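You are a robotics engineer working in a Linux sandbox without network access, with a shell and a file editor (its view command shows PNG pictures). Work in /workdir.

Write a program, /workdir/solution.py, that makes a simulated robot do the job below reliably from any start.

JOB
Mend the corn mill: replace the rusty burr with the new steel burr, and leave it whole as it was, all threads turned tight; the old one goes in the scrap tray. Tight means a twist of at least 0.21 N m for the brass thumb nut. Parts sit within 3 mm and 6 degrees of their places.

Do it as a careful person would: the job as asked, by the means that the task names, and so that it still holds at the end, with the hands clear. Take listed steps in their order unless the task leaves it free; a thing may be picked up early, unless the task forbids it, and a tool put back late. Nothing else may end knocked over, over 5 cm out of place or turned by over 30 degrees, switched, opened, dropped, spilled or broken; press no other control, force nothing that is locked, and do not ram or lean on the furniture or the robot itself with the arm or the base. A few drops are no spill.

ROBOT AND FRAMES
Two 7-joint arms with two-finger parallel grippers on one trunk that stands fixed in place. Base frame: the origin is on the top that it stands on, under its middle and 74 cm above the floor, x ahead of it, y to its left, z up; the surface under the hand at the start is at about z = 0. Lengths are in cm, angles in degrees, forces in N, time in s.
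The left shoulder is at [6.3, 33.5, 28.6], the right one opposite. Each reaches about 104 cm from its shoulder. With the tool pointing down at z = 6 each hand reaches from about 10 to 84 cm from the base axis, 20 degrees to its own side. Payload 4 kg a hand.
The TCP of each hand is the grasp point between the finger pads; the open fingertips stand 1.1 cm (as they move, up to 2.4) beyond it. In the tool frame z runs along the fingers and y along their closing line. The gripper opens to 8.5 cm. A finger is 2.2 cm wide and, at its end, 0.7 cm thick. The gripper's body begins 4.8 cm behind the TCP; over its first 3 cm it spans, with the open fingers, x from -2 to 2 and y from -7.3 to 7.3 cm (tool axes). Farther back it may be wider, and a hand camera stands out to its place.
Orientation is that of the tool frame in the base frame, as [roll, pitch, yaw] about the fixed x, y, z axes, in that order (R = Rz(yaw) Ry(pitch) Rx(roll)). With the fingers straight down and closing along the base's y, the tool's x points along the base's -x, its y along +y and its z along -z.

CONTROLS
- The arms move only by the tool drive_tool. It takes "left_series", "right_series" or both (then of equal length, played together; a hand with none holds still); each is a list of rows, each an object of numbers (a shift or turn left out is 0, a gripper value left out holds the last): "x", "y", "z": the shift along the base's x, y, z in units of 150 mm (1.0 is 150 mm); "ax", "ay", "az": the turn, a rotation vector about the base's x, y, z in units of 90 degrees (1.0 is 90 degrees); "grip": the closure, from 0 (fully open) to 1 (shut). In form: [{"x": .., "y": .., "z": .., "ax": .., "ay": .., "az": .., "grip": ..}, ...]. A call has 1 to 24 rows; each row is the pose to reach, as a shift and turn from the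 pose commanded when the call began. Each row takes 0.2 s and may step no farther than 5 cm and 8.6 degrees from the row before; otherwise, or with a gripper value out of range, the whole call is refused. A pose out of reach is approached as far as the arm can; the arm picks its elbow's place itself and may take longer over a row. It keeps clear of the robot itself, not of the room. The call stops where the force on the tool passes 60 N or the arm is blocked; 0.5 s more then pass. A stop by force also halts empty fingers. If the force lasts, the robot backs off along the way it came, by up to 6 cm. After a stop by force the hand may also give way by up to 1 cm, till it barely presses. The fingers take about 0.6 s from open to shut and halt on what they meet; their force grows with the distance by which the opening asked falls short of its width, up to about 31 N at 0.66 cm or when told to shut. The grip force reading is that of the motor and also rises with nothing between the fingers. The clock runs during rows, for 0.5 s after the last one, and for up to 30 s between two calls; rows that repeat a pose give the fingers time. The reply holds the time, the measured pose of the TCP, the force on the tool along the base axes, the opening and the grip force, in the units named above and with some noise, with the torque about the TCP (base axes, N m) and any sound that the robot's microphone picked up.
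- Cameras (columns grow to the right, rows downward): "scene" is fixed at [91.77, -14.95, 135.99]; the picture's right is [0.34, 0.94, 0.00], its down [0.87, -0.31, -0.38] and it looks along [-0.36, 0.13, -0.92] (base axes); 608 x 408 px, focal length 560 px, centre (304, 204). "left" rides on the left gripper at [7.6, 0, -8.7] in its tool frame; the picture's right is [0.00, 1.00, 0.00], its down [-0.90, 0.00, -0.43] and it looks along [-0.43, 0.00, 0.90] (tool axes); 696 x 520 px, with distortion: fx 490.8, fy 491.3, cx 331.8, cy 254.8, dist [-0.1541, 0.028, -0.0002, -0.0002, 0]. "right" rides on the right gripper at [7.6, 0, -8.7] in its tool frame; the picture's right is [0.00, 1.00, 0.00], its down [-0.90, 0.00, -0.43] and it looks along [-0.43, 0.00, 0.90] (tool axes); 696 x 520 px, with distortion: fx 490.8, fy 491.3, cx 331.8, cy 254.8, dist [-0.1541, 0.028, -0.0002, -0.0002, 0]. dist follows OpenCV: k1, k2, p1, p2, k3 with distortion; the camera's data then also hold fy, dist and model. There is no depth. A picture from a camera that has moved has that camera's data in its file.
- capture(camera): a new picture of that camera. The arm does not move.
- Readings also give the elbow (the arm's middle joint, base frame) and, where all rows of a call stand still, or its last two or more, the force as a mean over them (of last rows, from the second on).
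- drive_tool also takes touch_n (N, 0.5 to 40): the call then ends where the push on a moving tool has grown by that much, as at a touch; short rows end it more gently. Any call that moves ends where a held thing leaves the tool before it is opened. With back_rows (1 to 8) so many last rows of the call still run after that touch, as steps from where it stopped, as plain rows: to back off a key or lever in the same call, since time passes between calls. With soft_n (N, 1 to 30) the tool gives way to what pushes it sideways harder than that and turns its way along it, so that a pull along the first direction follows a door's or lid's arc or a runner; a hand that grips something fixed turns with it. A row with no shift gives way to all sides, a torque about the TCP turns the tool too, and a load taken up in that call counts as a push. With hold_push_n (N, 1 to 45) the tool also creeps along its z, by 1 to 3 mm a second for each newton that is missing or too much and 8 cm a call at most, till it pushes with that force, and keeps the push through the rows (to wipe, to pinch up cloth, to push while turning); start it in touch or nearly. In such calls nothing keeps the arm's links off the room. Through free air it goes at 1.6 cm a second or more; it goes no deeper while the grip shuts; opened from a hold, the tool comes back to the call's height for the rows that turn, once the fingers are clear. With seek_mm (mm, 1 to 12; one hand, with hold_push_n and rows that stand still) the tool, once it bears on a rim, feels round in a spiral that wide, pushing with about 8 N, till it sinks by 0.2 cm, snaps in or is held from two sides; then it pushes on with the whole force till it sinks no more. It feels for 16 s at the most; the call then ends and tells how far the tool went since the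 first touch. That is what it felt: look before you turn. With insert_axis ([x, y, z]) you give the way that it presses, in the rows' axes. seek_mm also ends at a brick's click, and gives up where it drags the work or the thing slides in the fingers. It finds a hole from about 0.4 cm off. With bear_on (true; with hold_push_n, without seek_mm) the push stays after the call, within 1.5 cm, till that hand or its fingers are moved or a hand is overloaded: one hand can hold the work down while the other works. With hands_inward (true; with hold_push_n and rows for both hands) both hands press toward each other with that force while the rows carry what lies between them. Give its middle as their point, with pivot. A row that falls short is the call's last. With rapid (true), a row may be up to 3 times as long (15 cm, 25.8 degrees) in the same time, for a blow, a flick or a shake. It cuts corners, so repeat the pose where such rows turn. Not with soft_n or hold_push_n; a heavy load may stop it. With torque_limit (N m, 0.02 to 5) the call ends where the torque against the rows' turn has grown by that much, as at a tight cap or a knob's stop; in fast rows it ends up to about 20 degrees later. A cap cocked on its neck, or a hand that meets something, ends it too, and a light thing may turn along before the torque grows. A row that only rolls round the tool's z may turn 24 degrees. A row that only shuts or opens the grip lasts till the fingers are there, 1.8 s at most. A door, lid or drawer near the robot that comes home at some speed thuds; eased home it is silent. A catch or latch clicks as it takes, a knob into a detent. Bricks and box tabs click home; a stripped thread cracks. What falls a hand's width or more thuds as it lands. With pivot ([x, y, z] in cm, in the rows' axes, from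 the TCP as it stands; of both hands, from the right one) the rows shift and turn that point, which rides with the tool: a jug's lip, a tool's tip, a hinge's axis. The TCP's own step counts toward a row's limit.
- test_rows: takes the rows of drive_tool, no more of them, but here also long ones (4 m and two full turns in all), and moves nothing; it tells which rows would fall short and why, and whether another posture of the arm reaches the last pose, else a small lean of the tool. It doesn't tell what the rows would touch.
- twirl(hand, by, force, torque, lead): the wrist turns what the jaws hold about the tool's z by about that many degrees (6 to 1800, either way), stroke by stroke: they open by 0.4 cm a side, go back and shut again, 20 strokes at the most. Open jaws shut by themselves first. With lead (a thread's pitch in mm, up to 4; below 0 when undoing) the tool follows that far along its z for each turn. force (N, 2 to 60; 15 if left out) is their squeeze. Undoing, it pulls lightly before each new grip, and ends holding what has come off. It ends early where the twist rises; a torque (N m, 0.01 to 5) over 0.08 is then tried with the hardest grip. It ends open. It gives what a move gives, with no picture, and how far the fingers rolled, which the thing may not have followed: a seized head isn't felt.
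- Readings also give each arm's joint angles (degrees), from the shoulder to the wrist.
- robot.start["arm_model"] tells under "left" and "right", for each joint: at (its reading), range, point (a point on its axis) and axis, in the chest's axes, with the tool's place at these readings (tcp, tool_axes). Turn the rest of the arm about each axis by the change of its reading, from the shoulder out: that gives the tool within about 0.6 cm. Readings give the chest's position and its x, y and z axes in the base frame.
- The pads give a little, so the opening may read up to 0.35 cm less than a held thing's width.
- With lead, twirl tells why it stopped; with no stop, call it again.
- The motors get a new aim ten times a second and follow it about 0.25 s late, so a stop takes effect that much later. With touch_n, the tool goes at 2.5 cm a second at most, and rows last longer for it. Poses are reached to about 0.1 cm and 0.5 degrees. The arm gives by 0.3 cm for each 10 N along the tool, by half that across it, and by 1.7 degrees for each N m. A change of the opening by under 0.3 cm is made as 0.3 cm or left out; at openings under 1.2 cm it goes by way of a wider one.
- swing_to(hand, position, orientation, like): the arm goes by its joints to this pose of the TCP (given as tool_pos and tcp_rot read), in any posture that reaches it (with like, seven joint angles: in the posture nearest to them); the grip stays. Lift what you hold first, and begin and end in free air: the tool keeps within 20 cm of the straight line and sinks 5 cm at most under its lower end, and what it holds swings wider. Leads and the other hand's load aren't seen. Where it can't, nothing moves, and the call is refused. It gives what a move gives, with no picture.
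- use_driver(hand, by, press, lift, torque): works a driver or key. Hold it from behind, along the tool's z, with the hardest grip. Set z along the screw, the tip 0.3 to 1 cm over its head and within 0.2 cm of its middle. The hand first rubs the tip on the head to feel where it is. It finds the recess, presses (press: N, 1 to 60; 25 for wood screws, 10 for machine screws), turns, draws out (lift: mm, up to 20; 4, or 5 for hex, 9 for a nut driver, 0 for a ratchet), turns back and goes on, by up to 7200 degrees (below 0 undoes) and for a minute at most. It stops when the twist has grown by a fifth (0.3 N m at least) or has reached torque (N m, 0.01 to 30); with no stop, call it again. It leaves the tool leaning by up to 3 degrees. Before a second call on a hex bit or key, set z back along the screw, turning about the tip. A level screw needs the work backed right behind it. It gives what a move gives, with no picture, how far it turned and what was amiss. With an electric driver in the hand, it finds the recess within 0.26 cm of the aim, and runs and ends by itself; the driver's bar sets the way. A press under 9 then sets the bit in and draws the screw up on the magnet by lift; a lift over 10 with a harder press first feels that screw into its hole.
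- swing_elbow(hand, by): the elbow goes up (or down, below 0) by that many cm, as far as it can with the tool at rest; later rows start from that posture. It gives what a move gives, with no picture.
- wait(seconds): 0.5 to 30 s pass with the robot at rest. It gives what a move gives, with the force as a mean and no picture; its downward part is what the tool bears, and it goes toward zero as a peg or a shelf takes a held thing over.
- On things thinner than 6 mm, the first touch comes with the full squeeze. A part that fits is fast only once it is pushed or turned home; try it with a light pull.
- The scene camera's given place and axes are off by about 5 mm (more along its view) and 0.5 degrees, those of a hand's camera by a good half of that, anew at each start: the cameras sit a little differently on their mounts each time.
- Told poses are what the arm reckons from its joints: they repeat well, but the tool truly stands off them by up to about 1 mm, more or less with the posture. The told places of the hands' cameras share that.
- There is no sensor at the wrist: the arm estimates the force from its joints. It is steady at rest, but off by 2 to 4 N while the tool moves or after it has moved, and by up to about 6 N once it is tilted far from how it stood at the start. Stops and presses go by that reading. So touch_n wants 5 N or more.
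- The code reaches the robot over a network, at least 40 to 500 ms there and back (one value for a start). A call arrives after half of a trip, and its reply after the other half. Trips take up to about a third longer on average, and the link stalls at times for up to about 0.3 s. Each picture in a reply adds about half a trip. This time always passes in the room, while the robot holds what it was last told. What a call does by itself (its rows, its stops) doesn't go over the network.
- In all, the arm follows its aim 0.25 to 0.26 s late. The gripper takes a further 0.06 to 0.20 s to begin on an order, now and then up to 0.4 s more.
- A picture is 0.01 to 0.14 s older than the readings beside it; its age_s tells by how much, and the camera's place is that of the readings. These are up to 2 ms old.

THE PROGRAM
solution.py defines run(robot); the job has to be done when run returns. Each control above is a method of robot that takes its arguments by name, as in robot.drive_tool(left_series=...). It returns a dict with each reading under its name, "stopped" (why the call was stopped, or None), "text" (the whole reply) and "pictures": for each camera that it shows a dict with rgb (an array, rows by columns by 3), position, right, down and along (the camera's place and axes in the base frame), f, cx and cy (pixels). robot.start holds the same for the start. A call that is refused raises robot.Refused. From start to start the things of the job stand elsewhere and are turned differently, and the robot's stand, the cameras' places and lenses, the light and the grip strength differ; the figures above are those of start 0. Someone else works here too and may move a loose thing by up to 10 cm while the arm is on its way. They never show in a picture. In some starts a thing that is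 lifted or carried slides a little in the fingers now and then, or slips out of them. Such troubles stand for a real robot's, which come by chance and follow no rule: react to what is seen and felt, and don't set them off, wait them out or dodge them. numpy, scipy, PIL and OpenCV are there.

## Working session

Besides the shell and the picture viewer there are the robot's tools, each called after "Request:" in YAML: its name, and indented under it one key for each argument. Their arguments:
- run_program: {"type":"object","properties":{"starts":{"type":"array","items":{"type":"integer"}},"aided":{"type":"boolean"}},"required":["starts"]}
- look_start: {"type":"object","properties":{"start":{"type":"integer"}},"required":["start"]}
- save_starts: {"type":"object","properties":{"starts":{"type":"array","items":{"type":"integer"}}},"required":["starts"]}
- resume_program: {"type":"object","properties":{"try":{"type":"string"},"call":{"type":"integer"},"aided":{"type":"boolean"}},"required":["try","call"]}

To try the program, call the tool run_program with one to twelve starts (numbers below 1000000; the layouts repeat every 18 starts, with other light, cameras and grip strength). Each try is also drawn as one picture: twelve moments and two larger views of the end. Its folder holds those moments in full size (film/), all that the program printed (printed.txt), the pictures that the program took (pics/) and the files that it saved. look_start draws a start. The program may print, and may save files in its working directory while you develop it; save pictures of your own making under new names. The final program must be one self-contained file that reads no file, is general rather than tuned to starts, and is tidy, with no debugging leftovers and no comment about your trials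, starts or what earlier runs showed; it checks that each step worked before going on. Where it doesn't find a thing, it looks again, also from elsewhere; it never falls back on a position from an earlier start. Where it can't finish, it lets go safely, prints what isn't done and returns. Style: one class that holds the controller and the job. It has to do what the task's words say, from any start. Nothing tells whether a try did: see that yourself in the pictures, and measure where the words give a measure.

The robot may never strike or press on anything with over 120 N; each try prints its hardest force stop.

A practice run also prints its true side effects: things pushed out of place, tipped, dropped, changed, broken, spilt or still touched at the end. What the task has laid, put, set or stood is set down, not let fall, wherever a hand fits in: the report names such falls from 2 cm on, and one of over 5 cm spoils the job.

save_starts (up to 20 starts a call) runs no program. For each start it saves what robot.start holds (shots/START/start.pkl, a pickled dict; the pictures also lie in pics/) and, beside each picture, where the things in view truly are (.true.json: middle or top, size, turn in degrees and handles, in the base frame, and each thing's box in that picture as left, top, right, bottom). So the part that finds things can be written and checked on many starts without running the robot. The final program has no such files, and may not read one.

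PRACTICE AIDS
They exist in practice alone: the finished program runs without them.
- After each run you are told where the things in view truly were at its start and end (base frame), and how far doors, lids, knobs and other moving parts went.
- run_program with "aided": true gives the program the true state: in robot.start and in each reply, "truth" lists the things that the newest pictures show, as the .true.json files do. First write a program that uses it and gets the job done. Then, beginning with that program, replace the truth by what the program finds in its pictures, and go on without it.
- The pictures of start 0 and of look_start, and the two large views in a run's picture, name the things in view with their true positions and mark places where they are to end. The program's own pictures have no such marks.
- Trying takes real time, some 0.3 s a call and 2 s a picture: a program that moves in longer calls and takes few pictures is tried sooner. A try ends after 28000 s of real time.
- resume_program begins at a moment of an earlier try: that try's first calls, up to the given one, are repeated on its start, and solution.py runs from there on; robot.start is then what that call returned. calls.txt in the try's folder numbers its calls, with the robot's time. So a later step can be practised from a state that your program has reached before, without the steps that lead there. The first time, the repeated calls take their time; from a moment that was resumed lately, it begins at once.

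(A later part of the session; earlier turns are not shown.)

Request:
run_program:
  starts: [88,89,90,91,92,93,94,95,96,97,100,103]
  aided: true

```text
start 88: the program ran to its end; ended at 193 s after 134 calls; force stops 0; side effects: cm nut is still touched; picture: runs/021_start88/film.png
truly, at the start (base frame, cm): steel burr middle [24.5, 6.1, 1.1], turned 136.0 degrees; mill hopper middle [17.0, -7.0, 10.0], turned 90.0 degrees; mill crank middle [17.0, -2.1, 16.7], turned 90.0 degrees; brass thumb nut middle [17.0, -7.0, 16.5], turned 90.0 degrees; rusty burr middle [17.0, -7.0, 7.3], turned 90.0 degrees; scrap top [13.1, 18.6, 0.4], turned 91.0 degrees; scrap tray middle [13.1, 18.6, 1.3], turned 91.0 degrees
truly, at the end (base frame, cm): steel burr middle [24.5, 6.1, 1.1], turned 136.0 degrees; mill hopper middle [17.0, -7.0, 10.0], turned 90.0 degrees; mill crank middle [16.9, -2.0, 16.4], turned 91.0 degrees; brass thumb nut middle [-1.7, -25.4, 26.6], turned -4.0 degrees; rusty burr middle [17.0, -7.0, 7.3], turned 90.0 degrees; scrap top [13.1, 18.6, 0.4], turned 91.0 degrees; leaflet middle [-23.3, -1.3, 13.3], turned 96.0 degrees
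t130 Trouble: dropped nut
t161 Trouble: it found no way there; nothing moved
t164 Trouble: the arm fell short
t166 Trouble: it found no way there; nothing moved
t167 Trouble: the arm fell short
t169 Trouble: it found no way there; nothing moved
t169 Trouble: the arm fell short
t171 Trouble: it found no way there; nothing moved
t172 Trouble: the arm fell short
t174 Trouble: it found no way there; nothing moved
t175 Trouble: the arm fell short
t177 Trouble: it found no way there; nothing moved
t178 Trouble: the arm fell short
t180 Trouble: it found no way there; nothing moved
t181 Trouble: the arm fell short
t181 RESULT nut False  57s [([-4.7, -28.2, 0.9], 180)]
t183 Trouble: it found no way there; nothing moved
t184 Trouble: the arm fell short
t186 Trouble: it found no way there; nothing moved
t187 Trouble: the arm fell short
t189 Trouble: it found no way there; nothing moved
t190 Trouble: the arm fell short
t192 Trouble: it found no way there; nothing moved
t193 Trouble: the arm fell short
t193 end

start 89: the program ran to its end; ended at 528 s after 317 calls; force stops 0; side effects: cm burr old was dropped, not set down; cm nut was dropped, not set down; cm burr was dropped, not set down; picture: runs/021_start89/film.png
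truly, at the start (base frame, cm): steel burr middle [67.4, -26.2, 1.1], turned -135.0 degrees; mill hopper middle [53.0, -27.0, 10.0], turned 0.0 degrees; mill crank middle [57.9, -27.0, 16.7], turned 0.0 degrees; brass thumb nut middle [53.0, -27.0, 16.5], turned 0.0 degrees; rusty burr middle [53.0, -27.0, 7.3], turned 0.0 degrees; scrap top [82.4, -17.3, 0.4], turned -20.0 degrees; leaflet middle [43.8, 6.7, 13.3], turned 7.0 degrees
truly, at the end (base frame, cm): steel burr middle [53.0, -27.0, 7.3], turned -120.0 degrees; mill hopper middle [38.0, -14.1, 3.8], turned 0.0 degrees; mill crank middle [60.4, -14.5, 2.7], turned -30.0 degrees; brass thumb nut middle [66.0, -36.2, 0.9], turned 12.0 degrees; rusty burr middle [82.6, -17.2, 1.5], turned -30.0 degrees; scrap top [82.5, -17.3, 0.4], turned -20.0 degrees; scrap tray middle [82.5, -17.3, 1.3], turned -20.0 degrees; leaflet middle [43.8, 6.7, 13.3], turned 7.0 degrees
t140 Trouble: dropped nut
t248 Trouble: the fingers did not close on the nut
t284 Trouble: the fingers did not close on the nut
t306 Trouble: the nut is not where it was
t333 Trouble: the nut is not where it was
t405 RESULT nut True  271s [([66.0, -36.2, 0.9], 0)]
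t405 RESULT crank True not dropped 0s [([60.4, -14.5, 2.7], 0)]
t405 RESULT hopper True not dropped 0s [([38.0, -14.1, 3.8], 0)]
t426 Trouble: dropped rusty burr
t464 RESULT rusty burr True  59s [([82.6, -17.2, 1.5], 180)]
t485 Trouble: dropped steel burr
t528 RESULT steel burr True  63s [([53.0, -27.0, 7.3], 0)]
t528 end

start 90: the program ran to its end; ended at 554 s after 309 calls; force stops 0; side effects: cm crank was dropped, not set down; cm hopper was dropped, not set down; cm burr was dropped, not set down; cm burr old was dropped, not set down; cm nut was dropped, not set down; picture: runs/021_start90/film.png
truly, at the start (base frame, cm): steel burr middle [43.7, 14.8, 1.1], turned 132.0 degrees; mill hopper middle [42.4, -2.8, 10.0], turned 45.0 degrees; mill crank middle [45.9, 0.6, 16.7], turned 45.0 degrees; brass thumb nut middle [42.4, -2.8, 16.5], turned 45.0 degrees; rusty burr middle [42.4, -2.8, 7.3], turned 45.0 degrees; scrap top [62.2, 19.3, 0.4], turned 50.0 degrees; leaflet middle [21.2, 18.6, 13.3], turned 36.0 degrees
truly, at the end (base frame, cm): steel burr middle [42.4, -2.8, 7.3], turned 105.0 degrees; mill hopper middle [23.5, -5.9, 3.8], turned 135.0 degrees; mill crank middle [58.2, 1.1, 2.7], turned 76.0 degrees; brass thumb nut middle [41.4, -17.8, 0.9], turned 151.0 degrees; rusty burr middle [62.1, 19.4, 1.5], turned 60.0 degrees; scrap top [62.2, 19.3, 0.4], turned 50.0 degrees; leaflet middle [21.2, 18.6, 13.3], turned 36.0 degrees; scrap tray middle [62.2, 19.3, 1.3], turned 50.0 degrees
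t147 Trouble: dropped nut
t257 RESULT nut True  115s [([41.4, -17.8, 0.9], 0)]
t281 Trouble: dropped crank
t330 RESULT crank True  73s [([58.2, 1.1, 2.7], 0)]
t351 Trouble: dropped hopper
t424 RESULT hopper True  94s [([23.5, -5.9, 3.8], 0)]
t443 Trouble: dropped rusty burr
t482 RESULT rusty burr True  59s [([62.1, 19.4, 1.5], 0)]
t504 Trouble: dropped steel burr
t553 RESULT steel burr True  71s [([42.4, -2.8, 7.3], 0)]
t553 end

start 91: the program ran to its end; ended at 538 s after 362 calls; force stops 0; side effects: cm burr was dropped, not set down; cm nut was dropped, not set down; cm burr old was dropped, not set down; cm hopper was dropped, not set down; cm crank was dropped, not set down; picture: runs/021_start91/film.png
truly, at the start (base frame, cm): steel burr middle [50.7, -37.2, 1.1], turned 46.0 degrees; mill hopper middle [43.0, -27.0, 10.0], turned 0.0 degrees; mill crank middle [47.9, -27.0, 16.7], turned 0.0 degrees; brass thumb nut middle [43.0, -27.0, 16.5], turned 0.0 degrees; rusty burr middle [43.0, -27.0, 7.3], turned 0.0 degrees; scrap top [69.5, -23.3, 0.4], turned -31.0 degrees; leaflet middle [46.1, 15.1, 13.3], turned 12.0 degrees
truly, at the end (base frame, cm): 
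t130 Trouble: dropped nut
t172 RESULT nut True  47s [([59.9, -32.0, 0.9], 0)]
t195 Trouble: dropped crank
t228 Trouble: the arm finds no way there
t228 Trouble: the arm finds no way there
t229 Trouble: the arm finds no way there
t230 Trouble: the arm finds no way there
t231 Trouble: the arm finds no way there
t232 Trouble: the arm finds no way there
t232 Trouble: the arm finds no way there
t232 RESULT crank False  60s [([65.8, -18.3, 1.6], 125)]
t247 Trouble: dropped hopper
t262 Trouble: the hopper is not where it was
t275 Trouble: the hopper is not where it was
t290 Trouble: the hopper is not where it was
t305 Trouble: the hopper is not where it was
t319 Trouble: the hopper is not where it was
t333 Trouble: the hopper is not where it was
t349 Trouble: the hopper is not where it was
t351 RESULT hopper False  119s [([51.1, -3.2, 5.0], 67)]
t367 Trouble: dropped rusty burr
t394 Trouble: the tray has moved
t406 RESULT rusty burr True  55s [([70.6, -23.9, 1.5], 0)]
t421 Trouble: dropped steel burr
t440 Trouble: the steel burr is not where it was
t456 Trouble: the steel burr is not where it was
t471 Trouble: the steel burr is not where it was
t486 Trouble: the steel burr is not where it was
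t503 Trouble: the steel burr is not where it was
t519 Trouble: the steel burr is not where it was
t536 Trouble: the steel burr is not where it was
t538 RESULT steel burr False  132s []
t538 end

start 92: the program ran to its end; ended at 572 s after 364 calls; force stops 0; side effects: cm crank on the floor; cm burr old was dropped, not set down; cm hopper was dropped, not set down; cm crank was dropped, not set down; cm nut was dropped, not set down; picture: runs/021_start92/film.png
truly, at the start (base frame, cm): steel burr middle [40.7, 13.4, 1.1], turned -77.0 degrees; mill hopper middle [49.5, 4.3, 10.0], turned 45.0 degrees; mill crank middle [53.0, 7.7, 16.7], turned 45.0 degrees; brass thumb nut middle [49.5, 4.3, 16.5], turned 45.0 degrees; rusty burr middle [49.5, 4.3, 7.3], turned 45.0 degrees; scrap top [68.2, 19.9, 0.4], turned 69.0 degrees; leaflet middle [21.5, 17.8, 13.3], turned 41.0 degrees
truly, at the end (base frame, cm): steel burr middle [49.4, 4.2, 7.3], turned -75.0 degrees; mill hopper middle [32.4, -4.8, 3.8], turned 45.0 degrees; mill crank middle [51.7, -14.4, -72.3], turned -40.0 degrees; brass thumb nut middle [34.6, 7.1, 0.9], turned -107.0 degrees; rusty burr middle [56.8, 11.3, 1.6], turned 111.0 degrees; scrap top [68.2, 19.9, 0.4], turned 69.0 degrees; scrap tray middle [68.2, 19.9, 1.3], turned 69.0 degrees; leaflet middle [21.5, 17.8, 13.3], turned 41.0 degrees
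t140 Trouble: dropped nut
t173 RESULT nut True  37s [([34.6, 7.1, 0.9], 0)]
t200 Trouble: dropped crank
t257 Trouble: the crank is nowhere to be seen
t316 Trouble: the crank is nowhere to be seen
t316 Trouble: the crank is nowhere to be seen
t316 Trouble: the crank is nowhere to be seen
t316 Trouble: the crank is nowhere to be seen
t316 Trouble: the crank is nowhere to be seen
t316 Trouble: the crank is nowhere to be seen
t316 RESULT crank False  143s [([51.7, -14.4, -72.3], 78)]
t338 Trouble: dropped hopper
t370 RESULT hopper True  54s [([32.4, -4.8, 3.8], 0)]
t389 Trouble: dropped rusty burr
t402 Trouble: the rusty burr is not where it was
t416 Trouble: the rusty burr is not where it was
t429 Trouble: the rusty burr is not where it was
t442 Trouble: the rusty burr is not where it was
t455 Trouble: the rusty burr is not where it was
t468 Trouble: the rusty burr is not where it was
t482 Trouble: the rusty burr is not where it was
t484 RESULT rusty burr False  114s [([56.8, 11.3, 1.6], 169)]
t499 Trouble: dropped steel burr
t572 RESULT steel burr True  88s [([49.4, 4.2, 7.3], 0)]
t572 end

start 93: the program ran to its end; ended at 656 s after 330 calls; force stops 0; side effects: cm hopper on the floor; cm nut was dropped, not set down; cm burr old was dropped, not set down; cm crank was dropped, not set down; cm burr was dropped, not set down; cm hopper was dropped, not set down; picture: runs/021_start93/film.png
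truly, at the start (base frame, cm): steel burr middle [55.3, 2.9, 1.1], turned -92.0 degrees; mill hopper middle [42.4, -2.8, 10.0], turned 45.0 degrees; mill crank middle [45.9, 0.7, 16.7], turned 45.0 degrees; brass thumb nut middle [42.4, -2.8, 16.5], turned 45.0 degrees; rusty burr middle [42.4, -2.8, 7.3], turned 45.0 degrees; scrap top [67.4, 15.9, 0.4], turned 83.0 degrees; leaflet middle [25.2, 15.7, 13.3], turned 50.0 degrees
truly, at the end (base frame, cm): steel burr middle [42.4, -2.8, 7.3], turned -75.0 degrees; mill hopper middle [59.8, -113.1, -69.0], turned -66.0 degrees; mill crank middle [46.4, 10.8, 2.7], turned -15.0 degrees; brass thumb nut middle [27.1, -5.9, 0.9], turned -174.0 degrees; rusty burr middle [67.6, 15.8, 1.5], turned 110.0 degrees; scrap top [67.4, 15.9, 0.4], turned 83.0 degrees; leaflet middle [24.9, 15.9, 13.3], turned 51.0 degrees; scrap tray middle [67.4, 15.9, 1.3], turned 83.0 degrees
t156 Trouble: dropped nut
t169 RESULT nut True  19s [([27.1, -5.9, 0.9], 0)]
t190 Trouble: the crank has slipped out of the fingers
t228 Trouble: dropped crank
t280 RESULT crank True  111s [([46.4, 10.8, 2.7], 0)]
t303 Trouble: dropped hopper
t336 Trouble: the arm finds no way there
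t404 Trouble: the hopper is nowhere to be seen
t478 Trouble: the hopper is nowhere to be seen
t478 Trouble: the hopper is nowhere to be seen
t478 Trouble: the hopper is nowhere to be seen
t478 Trouble: the hopper is nowhere to be seen
t478 Trouble: the hopper is nowhere to be seen
t478 Trouble: the hopper is nowhere to be seen
t478 RESULT hopper False  199s [([59.8, -113.1, -69.0], 67)]
t503 Trouble: dropped rusty burr
t572 Trouble: the arm fell short
t574 Trouble: the arm fell short
t588 RESULT rusty burr True  110s [([67.6, 15.8, 1.5], 0)]
t608 Trouble: dropped steel burr
t656 RESULT steel burr True  68s [([42.4, -2.8, 7.3], 0)]
t656 end

start 94: the program ran to its end; ended at 690 s after 454 calls; force stops 0; side effects: cm burr old was dropped, not set down; cm nut was dropped, not set down; cm crank was dropped, not set down; cm burr was dropped, not set down; cm hopper was dropped, not set down; picture: runs/021_start94/film.png
truly, at the start (base frame, cm): steel burr middle [62.4, -12.4, 1.1], turned -3.0 degrees; mill hopper middle [53.0, -27.0, 10.0], turned 0.0 degrees; mill crank middle [57.9, -27.0, 16.7], turned 0.0 degrees; brass thumb nut middle [53.0, -27.0, 16.5], turned 0.0 degrees; rusty burr middle [53.0, -27.0, 7.3], turned 0.0 degrees; scrap top [77.7, -30.2, 0.4], turned 0.0 degrees
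truly, at the end (base frame, cm): steel burr middle [53.0, -27.1, 7.3], turned -180.0 degrees; mill hopper middle [54.7, -2.8, 4.9], turned -1.0 degrees; mill crank middle [60.4, -17.8, 1.7], turned -25.0 degrees; brass thumb nut middle [68.5, -20.2, 0.9], turned 56.0 degrees; rusty burr middle [78.0, -30.2, 1.5], turned 10.0 degrees; scrap top [78.1, -30.2, 0.4], turned -2.0 degrees; scrap tray middle [78.1, -30.2, 1.3], turned -2.0 degrees; leaflet middle [54.1, 15.4, 13.3], turned 12.0 degrees
t135 Trouble: dropped nut
t169 RESULT nut True  38s [([68.1, -19.9, 0.9], 0)]
t187 Trouble: dropped crank
t207 Trouble: the arm finds no way there
t208 Trouble: the arm finds no way there
t208 Trouble: the arm finds no way there
t209 Trouble: the arm finds no way there
t210 Trouble: the arm finds no way there
t211 Trouble: the arm finds no way there
t212 Trouble: the arm finds no way there
t212 RESULT crank False  42s [([60.5, -17.8, 1.7], 78)]
t227 Trouble: dropped hopper
t243 Trouble: the hopper is not where it was
t258 Trouble: the hopper is not where it was
t272 Trouble: the hopper is not where it was
t286 Trouble: the hopper is not where it was
t300 Trouble: the hopper is not where it was
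t314 Trouble: the hopper is not where it was
t327 Trouble: the hopper is not where it was
t329 RESULT hopper False  117s [([56.0, -5.5, 5.0], 67)]
t348 Trouble: dropped rusty burr
t414 RESULT rusty burr True  86s [([78.0, -30.2, 1.5], 0)]
t434 Trouble: dropped steel burr
t608 Trouble: the steel burr will not stand
t690 RESULT steel burr True  275s [([53.0, -27.1, 7.3], 0)]
t690 end

start 95: the program ran to its end; ended at 744 s after 416 calls; force stops 0; side effects: cm burr on the floor; cm nut on the floor; cm burr old was dropped, not set down; cm hopper was dropped, not set down; cm burr was dropped, not set down; cm crank was dropped, not set down; picture: runs/021_start95/film.png
truly, at the start (base frame, cm): steel burr middle [53.5, -35.9, 1.1], turned -42.0 degrees; mill hopper middle [43.0, -27.0, 10.0], turned 0.0 degrees; mill crank middle [47.9, -27.0, 16.7], turned 0.0 degrees; brass thumb nut middle [43.0, -27.0, 16.5], turned 0.0 degrees; rusty burr middle [43.0, -27.0, 7.3], turned 0.0 degrees; scrap top [72.1, -18.8, 0.4], turned -19.0 degrees; leaflet middle [53.5, 5.4, 13.3], turned -12.0 degrees
truly, at the end (base frame, cm): steel burr middle [14.2, -322.5, -71.2], turned 56.0 degrees; mill hopper middle [32.1, -12.0, 3.8], turned 0.0 degrees; mill crank middle [53.1, -12.9, 2.7], turned 0.0 degrees; brass thumb nut middle [279.4, 26.3, -72.4], turned 28.0 degrees; rusty burr middle [72.0, -18.5, 1.5], turned 90.0 degrees; scrap top [72.2, -18.6, 0.4], turned -18.0 degrees; leaflet middle [53.5, 5.4, 13.3], turned -12.0 degrees; scrap tray middle [72.2, -18.6, 1.3], turned -18.0 degrees
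t130 Trouble: dropped nut
t185 Trouble: the arm finds no way there
t198 Trouble: the nut is nowhere to be seen
t268 Trouble: the arm finds no way there
t282 Trouble: the nut is nowhere to be seen
t282 Trouble: the nut is nowhere to be seen
t282 Trouble: the nut is nowhere to be seen
t282 Trouble: the nut is nowhere to be seen
t282 Trouble: the nut is nowhere to be seen
t282 Trouble: the nut is nowhere to be seen
t282 RESULT nut False  156s [([279.4, 26.3, -72.4], 90)]
t307 Trouble: dropped crank
t383 RESULT crank True  101s [([53.1, -12.9, 2.7], 0)]
t401 Trouble: dropped hopper
t430 RESULT hopper True  47s [([32.1, -12.0, 3.8], 0)]
t446 Trouble: dropped rusty burr
t509 RESULT rusty burr True  79s [([72.0, -18.5, 1.5], 0)]
t524 Trouble: dropped steel burr
t601 Trouble: the arm finds no way there
t613 Trouble: the arm finds no way there
t638 Trouble: the steel burr is nowhere to be seen
t727 Trouble: the arm finds no way there
t740 Trouble: the steel burr is nowhere to be seen
t744 Trouble: the steel burr is nowhere to be seen
t744 Trouble: the steel burr is nowhere to be seen
t744 Trouble: the steel burr is nowhere to be seen
t744 Trouble: the steel burr is nowhere to be seen
t744 Trouble: the steel burr is nowhere to be seen
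t744 RESULT steel burr False  235s [([14.2, -322.5, -71.2], 90)]
t744 end

start 96: the program ran to its end; ended at 427 s after 275 calls; force stops 0; side effects: cm burr was dropped, not set down; cm nut was dropped, not set down; cm crank was dropped, not set down; cm hopper was dropped, not set down; cm burr old was dropped, not set down; picture: runs/021_start96/film.png
truly, at the start (base frame, cm): steel burr middle [67.1, -35.2, 1.1], turned -121.0 degrees; mill hopper middle [53.0, -27.0, 10.0], turned 0.0 degrees; mill crank middle [57.9, -27.0, 16.7], turned 0.0 degrees; brass thumb nut middle [53.0, -27.0, 16.5], turned 0.0 degrees; rusty burr middle [53.0, -27.0, 7.3], turned 0.0 degrees; scrap top [83.5, -18.6, 0.4], turned -30.0 degrees; leaflet middle [55.3, 10.6, 13.3], turned 19.0 degrees
truly, at the end (base frame, cm): steel burr middle [53.0, -27.0, 7.3], turned -120.0 degrees; mill hopper middle [56.8, -9.5, 3.8], turned 0.0 degrees; mill crank middle [70.3, -24.9, 2.7], turned -29.0 degrees; brass thumb nut middle [44.3, -16.6, 0.9], turned 49.0 degrees; rusty burr middle [85.3, -17.7, 1.5], turned 0.0 degrees; scrap top [85.3, -17.7, 0.4], turned -37.0 degrees; scrap tray middle [85.3, -17.7, 1.3], turned -37.0 degrees; leaflet middle [55.3, 10.6, 13.3], turned 19.0 degrees
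t133 Trouble: dropped nut
t201 RESULT nut True  72s [([44.3, -16.6, 0.9], 0)]
t220 Trouble: dropped crank
t263 RESULT crank True  63s [([70.3, -24.9, 2.7], 0)]
t282 Trouble: dropped hopper
t290 RESULT hopper True  27s [([56.8, -9.5, 3.8], 0)]
t308 Trouble: dropped rusty burr
t373 RESULT rusty burr True  82s [([85.3, -17.7, 1.5], 0)]
t389 Trouble: dropped steel burr
t426 RESULT steel burr True  53s [([53.0, -27.0, 7.3], 0)]
t426 end

start 97: the program ran to its end; ended at 700 s after 351 calls; force stops 0; side effects: cm burr old was dropped, not set down; cm nut was dropped, not set down; cm hopper was dropped, not set down; cm crank was dropped, not set down; cm burr was dropped, not set down; picture: runs/021_start97/film.png
truly, at the start (base frame, cm): steel burr middle [58.7, -28.4, 1.1], turned -14.0 degrees; mill hopper middle [43.0, -27.0, 10.0], turned 0.0 degrees; mill crank middle [47.9, -27.0, 16.7], turned 0.0 degrees; brass thumb nut middle [43.0, -27.0, 16.5], turned 0.0 degrees; rusty burr middle [43.0, -27.0, 7.3], turned 0.0 degrees; scrap top [74.9, -29.9, 0.4], turned -37.0 degrees; leaflet middle [53.1, 7.0, 13.3], turned -14.0 degrees
truly, at the end (base frame, cm): steel burr middle [43.0, -27.0, 7.3], turned 0.0 degrees; mill hopper middle [38.1, -10.0, 3.8], turned 0.0 degrees; mill crank middle [60.3, -21.0, 2.7], turned -31.0 degrees; brass thumb nut middle [56.0, -36.1, 0.9], turned 0.0 degrees; rusty burr middle [65.8, -33.2, 2.3], turned 156.0 degrees; scrap top [75.3, -29.9, 0.4], turned -36.0 degrees; leaflet middle [53.1, 7.0, 13.3], turned -14.0 degrees; scrap tray middle [75.3, -29.9, 1.3], turned -36.0 degrees
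t153 Trouble: dropped nut
t214 RESULT nut True  66s [([56.0, -36.1, 0.9], 0)]
t240 Trouble: dropped crank
t300 RESULT crank True  85s [([60.3, -21.0, 2.7], 0)]
t323 Trouble: dropped hopper
t363 RESULT hopper True  64s [([38.1, -10.0, 3.8], 0)]
t385 Trouble: dropped rusty burr
t469 Trouble: the arm finds no way there
t493 Trouble: the rusty burr is nowhere to be seen
t526 Trouble: the rusty burr is not where it was
t608 Trouble: the arm finds no way there
t624 Trouble: the rusty burr is nowhere to be seen
t624 Trouble: the rusty burr is nowhere to be seen
t624 Trouble: the rusty burr is nowhere to be seen
t624 Trouble: the rusty burr is nowhere to be seen
t624 Trouble: the rusty burr is nowhere to be seen
t624 RESULT rusty burr False  261s [([65.8, -33.2, 2.3], 152)]
t650 Trouble: dropped steel burr
t700 RESULT steel burr True  75s [([43.0, -27.0, 7.3], 0)]
t700 end

start 100: the program ran to its end; ended at 394 s after 256 calls; force stops 0; side effects: cm crank was dropped, not set down; cm burr old was dropped, not set down; cm nut was dropped, not set down; cm hopper was dropped, not set down; picture: runs/021_start100/film.png
truly, at the start (base frame, cm): steel burr middle [26.2, -12.5, 1.1], turned -32.0 degrees; mill hopper middle [17.0, -17.0, 10.0], turned 90.0 degrees; mill crank middle [17.0, -12.1, 16.7], turned 90.0 degrees; brass thumb nut middle [17.0, -17.0, 16.5], turned 90.0 degrees; rusty burr middle [17.0, -17.0, 7.3], turned 90.0 degrees; scrap top [14.6, 9.8, 0.4], turned -79.0 degrees
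truly, at the end (base frame, cm): steel burr middle [17.1, -17.0, 7.3], turned -30.0 degrees; mill hopper middle [-3.4, -16.3, 3.8], turned -48.0 degrees; mill crank middle [21.0, -2.8, 2.7], turned -132.0 degrees; brass thumb nut middle [28.0, -25.6, 0.9], turned -65.0 degrees; rusty burr middle [14.6, 9.8, 1.5], turned 120.0 degrees; scrap tray middle [14.6, 9.8, 1.3], turned -79.0 degrees; leaflet middle [-22.0, -7.5, 13.3], turned 80.0 degrees
t135 Trouble: dropped nut
t147 RESULT nut True  16s [([28.0, -25.6, 0.9], 0)]
t163 Trouble: dropped crank
t206 RESULT crank True  60s [([27.1, -0.3, 2.7], 0)]
t225 Trouble: dropped hopper
t264 Trouble: the hopper is not where it was
t294 Trouble: the hopper has slipped out of the fingers
t308 RESULT hopper True  101s [([-3.4, -16.3, 3.8], 0)]
t328 Trouble: dropped rusty burr
t367 RESULT rusty burr True  60s [([14.6, 9.8, 1.5], 0)]
t394 RESULT steel burr True not dropped 27s [([17.1, -17.0, 7.3], 0)]
t394 end

start 103: the program ran to its end; ended at 718 s after 444 calls; force stops 0; side effects: cm crank on the floor; cm burr old was dropped, not set down; cm burr was dropped, not set down; cm crank was dropped, not set down; cm hopper was dropped, not set down; cm nut was dropped, not set down; picture: runs/021_start103/film.png
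truly, at the start (base frame, cm): steel burr middle [21.0, -2.7, 1.1], turned 166.0 degrees; mill hopper middle [17.0, -17.0, 10.0], turned 90.0 degrees; mill crank middle [17.0, -12.1, 16.7], turned 90.0 degrees; brass thumb nut middle [17.0, -17.0, 16.5], turned 90.0 degrees; rusty burr middle [17.0, -17.0, 7.3], turned 90.0 degrees; scrap top [16.3, 15.7, 0.4], turned 77.0 degrees
truly, at the end (base frame, cm): steel burr middle [17.0, -17.0, 7.3], turned -30.0 degrees; mill hopper middle [0.0, -16.1, 3.8], turned 45.0 degrees; brass thumb nut middle [28.0, -28.1, 0.9], turned 106.0 degrees; rusty burr middle [16.3, 15.7, 1.5], turned -150.0 degrees; scrap top [16.3, 15.7, 0.4], turned 77.0 degrees; scrap tray middle [16.3, 15.7, 1.3], turned 77.0 degrees; leaflet middle [-17.0, -30.6, 13.3], turned 104.0 degrees
t150 Trouble: dropped nut
t213 RESULT nut True  68s [([28.0, -28.1, 0.9], 0)]
t232 Trouble: dropped crank
t305 Trouble: the arm finds no way there
t318 Trouble: the arm finds no way there
t357 Trouble: the arm finds no way there
t377 Trouble: the crank is nowhere to be seen
t455 Trouble: the arm finds no way there
t486 Trouble: the arm finds no way there
t505 Trouble: the crank is nowhere to be seen
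t511 Trouble: the crank is nowhere to be seen
t511 Trouble: the crank is nowhere to be seen
t511 Trouble: the crank is nowhere to be seen
t511 Trouble: the crank is nowhere to be seen
t511 Trouble: the crank is nowhere to be seen
t511 RESULT crank False  298s []
t530 Trouble: dropped hopper
t570 RESULT hopper True  59s [([0.0, -16.1, 3.8], 0)]
t590 Trouble: dropped rusty burr
t645 RESULT rusty burr True  76s [([16.3, 15.7, 1.5], 180)]
t649 Trouble: the steel burr has moved
t671 Trouble: dropped steel burr
t717 RESULT steel burr True  72s [([17.0, -17.0, 7.3], 0)]
t717 end
```

```bash
cd /workdir && for s in 91 94; do echo == $s; awk '/DROP hopper/{f=1} f' runs/021_start$s/trace.txt | head -32 | cut -c1-200; done
```

```text
== 91
   DROP hopper row 4 43.78 -13.22 26.50 8.15 -0.16 -0.24
115 t246 lay_aside.carry_aside.carry.travel.move._series2:hopper  [44.01 -10.03 18.86 | 8 -0.5 -0.4] F-0 0 1 Mz-0.14 w3.19 J23 26 -12 96 6 59 -29 e66  ['heard: thud']
116 t247 lay_aside.carry_aside.carry.travel.move._series2.jaws:hopper  [43.91 -10.08 18.91 | 8 -0.5 -0.4] F-0 -0 1 Mz-0.2 w0.0 J23 26 -12 96 6 59 -29 e66  
!!! Trouble: dropped hopper
117 t249 recover.jaws  [43.90 -10.08 18.90 | 8 -0.5 -0.4] F0 -0 1 Mz-0.21 w0.99 J23 26 -12 96 6 59 -29 e66  
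118 t250 recover.move  [43.98 -10.05 25.91 | 8 -0.4 -0.3] F1 1 -0 Mz-0.09 w0.99 J22 22 -12 89 5 70 -28 e68  
119 t251 lay_aside.set_right.awkward.where.look_down_on.travel.move:hopper  [34.05 -10.41 32.86 | 2 20.3 0.1] F-1 0 -0 Mz-0.26 w8.53 J34 -2 -17 108 16 61 -55 e71  
120 PIC lay_aside.set_right.awkward.where.look_down_on:hopper
      fit hopper [47.77 -3.83 3.45] yaw 8.1 tilt 65.7 e0.88 c0.80 ERR 0.14 -0.12 0.04 yaw -16.9 true tilt 67
121 t257 lay_aside.set_right.awkward.where.glimpse.look_down_on.travel.move:hopper  [44.67 -3.88 21.76 | 4 20.0 -0.2] F-0 0 0 Mz-0.06 w8.53 J32 20 -17 104 28 45 -62 e68  
122 PIC lay_aside.set_right.awkward.where.glimpse.look_down_on:hopper
      fit hopper [47.61 -3.72 3.55] yaw 8.1 tilt 68.0 e0.52 c1.00 ERR 0.04 -0.02 -0.01 yaw -16.9 true tilt 67
123 t262 lay_aside.set_right.pinch_as_it_lies.reach_for.travel.move:hopper  [54.31 -2.88 14.52 | 8 -15.0 0.2] F-1 -1 -1 Mz-0.14 w5.24 J21 56 -22 52 11 88 -29 e52  
124 PIC lay_aside.set_right.pinch_as_it_lies.reach_for.confirm:hopper
      fit hopper [47.55 -3.76 3.55] yaw 8.6 tilt 68.0 e0.61 c0.22 NO ERR -0.02 -0.03 -0.01 yaw -16.4 true tilt 67
      fit hopper [54.83 5.53 3.55] yaw -262.6 tilt 68.0 e0.21 c0.59 NO ERR 3.27 12.27 -0.01 yaw -47.6 true tilt 67
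!!! Trouble: the hopper is not where it was
125 t264 recover.move  [54.31 -2.85 21.59 | 8 -14.7 0.2] F1 -2 -1 Mz-0.27 w5.24 J22 53 -22 44 10 98 -29 e54  
126 t265 lay_aside.set_right.awkward.where.look_down_on.travel.move:hopper  [45.03 -4.05 30.69 | 6 5.2 -0.1] F-0 -0 -0 Mz-0.21 w8.53 J22 24 -25 79 13 76 -42 e67  
127 PIC lay_aside.set_right.awkward.where.look_down_on:hopper
      fit hopper [47.56 -3.83 3.55] yaw 8.6 tilt 68.0 e0.65 c1.00 ERR -0.01 -0.09 -0.01 yaw -16.4 true tilt 67
128 t270 lay_aside.set_right.awkward.where.glimpse.look_down_on.travel.move:hopper  [49.10 -3.49 22.78 | 4 5.1 -0.2] F0 0 0 Mz0.0 w8.53 J22 31 -22 82 16 66 -43 e65  
129 PIC lay_aside.set_right.awkward.where.glimpse.look_down_on:hopper
      fit hopper [47.62 -3.86 3.55] yaw 9.0 tilt 68.0 e0.69 c0.86 ERR 0.05 -0.10 -0.01 yaw -16.0 true tilt 67
130 t275 lay_aside.set_right.pinch_as_it_lies.reach_for.travel.move:hopper  [54.25 -2.82 14.53 | 9 -15.0 0.0] F-1 -0 -1 Mz-0.2 w5.24 J21 56 -22 51 12 88 -29 e52  
131 PIC lay_aside.set_right.pinch_as_it_lies.reach_for.confirm:hopper
      fit hopper [47.57 -3.78 3.55] yaw 8.8 tilt 68.0 e0.60 c0.29 NO ERR -0.00 -0.03 -0.01 yaw -16.2 true tilt 67
      fit hopper [54.95 5.61 3.55] yaw -263.4 tilt 68.0 e0.22 c0.73 NO ERR 3.44 12.35 -0.01 yaw -48.4 true tilt 67
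!!! Trouble: the hopper is not where it was
132 t277 recover.move  [54.25 -2.80 21.59 | 9 -14.7 0.0] F0 0 -2 Mz-0.2 w5.24 J22 53 -22 44 11 98 -28 e54  
133 t279 lay_aside.set_right.awkward.where.look_down_on.travel.move:hopper  [37.64 -4.94 28.97 | 6 20.3 0.0] F0 0 -1 Mz-0.18 w8.53 J30 9 -25 105 23 56 -60 e70  
134 PIC lay_aside.set_right.awkward.where.look_down_on:hopper
== 94
   DROP hopper row 5 48.11 -9.97 26.38 7.57 -0.10 -0.40
110 t226 lay_aside.carry_aside.carry.travel.move._series2:hopper  [48.10 -9.99 14.88 | 8 -0.2 -0.6] F0 -2 2 Mz0.13 w3.19 J31 32 4 93 -2 55 -20 e64  ['heard: thud']
111 t227 lay_aside.carry_aside.carry.travel.move._series2.jaws:hopper  [48.11 -10.02 14.95 | 8 -0.1 -0.6] F1 -1 1 Mz0.15 w0.0 J31 32 4 93 -2 55 -20 e64  
!!! Trouble: dropped hopper
112 t228 recover.jaws  [48.11 -10.02 14.95 | 8 -0.2 -0.6] F1 -1 1 Mz0.15 w1.01 J31 32 4 93 -2 55 -20 e64  
113 t229 recover.move  [48.17 -10.03 21.93 | 8 -0.0 -0.6] F-1 -2 0 Mz0.01 w1.01 J31 28 4 87 -1 66 -20 e66  
114 t231 lay_aside.set_right.awkward.where.look_down_on.travel.move:hopper  [31.44 -9.84 27.38 | -0 35.3 0.1] F-0 0 -2 Mz0.03 w8.48 J65 -2 -7 126 44 52 -99 e71  
115 PIC lay_aside.set_right.awkward.where.look_down_on:hopper
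      fit hopper [52.89 -7.21 3.55] yaw 29.7 tilt 68.0 e0.71 c0.73 ERR -0.01 0.05 -0.01 yaw 59.7 true tilt 67
116 t238 lay_aside.set_right.awkward.where.glimpse.look_down_on.travel.move:hopper  [49.44 -5.55 21.89 | -0 20.0 0.0] F-3 -1 -2 Mz0.11 w8.48 J42 22 3 99 17 44 -50 e67  
117 PIC lay_aside.set_right.awkward.where.glimpse.look_down_on:hopper
      fit hopper [52.96 -7.24 3.55] yaw 30.8 tilt 68.0 e0.53 c1.00 ERR 0.03 0.08 -0.01 yaw -59.2 true tilt 67
118 t243 lay_aside.set_right.pinch_as_it_lies.reach_for.travel.move:hopper  [58.48 -4.01 14.67 | 31 0.2 0.1] F-1 -2 -0 Mz-0.07 w5.21 J22 48 -14 65 11 69 -5 e57  
119 PIC lay_aside.set_right.pinch_as_it_lies.reach_for.confirm:hopper
      fit hopper [52.24 -7.71 3.55] yaw 31.0 tilt 68.0 e0.27 c0.47 NO ERR -0.70 -0.38 -0.01 yaw -59.0 true tilt 67
      fit hopper [48.50 3.47 3.55] yaw -258.4 tilt 68.0 e0.29 c1.00 NO ERR -8.22 12.47 -0.01 yaw 11.6 true tilt 67
!!! Trouble: the hopper is not where it was
120 t245 recover.move  [58.44 -4.03 21.79 | 31 0.3 0.1] F-1 -3 -0 Mz-0.04 w5.21 J22 44 -14 58 10 78 -4 e59  
121 t247 lay_aside.set_right.awkward.where.look_down_on.travel.move:hopper  [50.83 -8.44 30.69 | 30 5.0 0.0] F-1 -3 -2 Mz-0.07 w8.48 J18 26 -16 75 7 76 -5 e67  
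122 PIC lay_aside.set_right.awkward.where.look_down_on:hopper
      fit hopper [52.94 -7.20 3.55] yaw 30.3 tilt 68.0 e0.68 c1.00 ERR 0.03 0.09 -0.01 yaw -59.7 true tilt 67
123 t253 lay_aside.set_right.awkward.where.glimpse.look_down_on.travel.move:hopper  [54.43 -6.43 22.87 | 30 5.1 0.0] F-1 -2 0 Mz0.01 w8.48 J20 34 -15 76 9 66 -6 e64  
124 PIC lay_aside.set_right.awkward.where.glimpse.look_down_on:hopper
      fit hopper [52.95 -7.25 3.55] yaw 30.5 tilt 68.0 e0.69 c0.71 ERR 0.03 0.06 -0.01 yaw -59.5 true tilt 67
125 t258 lay_aside.set_right.pinch_as_it_lies.reach_for.travel.move:hopper  [58.46 -4.06 14.57 | 30 -0.1 -0.1] F-2 -4 -2 Mz-0.07 w5.21 J23 48 -13 64 11 69 -5 e57  
126 PIC lay_aside.set_right.pinch_as_it_lies.reach_for.confirm:hopper
      fit hopper [52.19 -7.60 3.55] yaw 28.5 tilt 68.0 e0.22 c0.60 NO ERR -0.67 -0.40 -0.01 yaw 58.5 true tilt 67
      fit hopper [49.28 3.60 3.55] yaw -257.9 tilt 68.0 e0.30 c1.00 NO ERR -7.47 12.59 -0.01 yaw 12.1 true tilt 67
!!! Trouble: the hopper is not where it was
127 t260 recover.move  [58.48 -4.03 21.66 | 30 0.1 -0.1] F-0 -2 -1 Mz0.1 w5.21 J23 45 -14 58 10 79 -4 e59  
128 t262 lay_aside.set_right.awkward.where.look_down_on.travel.move:hopper  [50.80 -8.53 30.69 | 30 5.3 0.0] F-1 -2 0 Mz0.1 w8.48 J19 25 -15 75 7 75 -5 e67  
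129 PIC lay_aside.set_right.awkward.where.look_down_on:hopper
```

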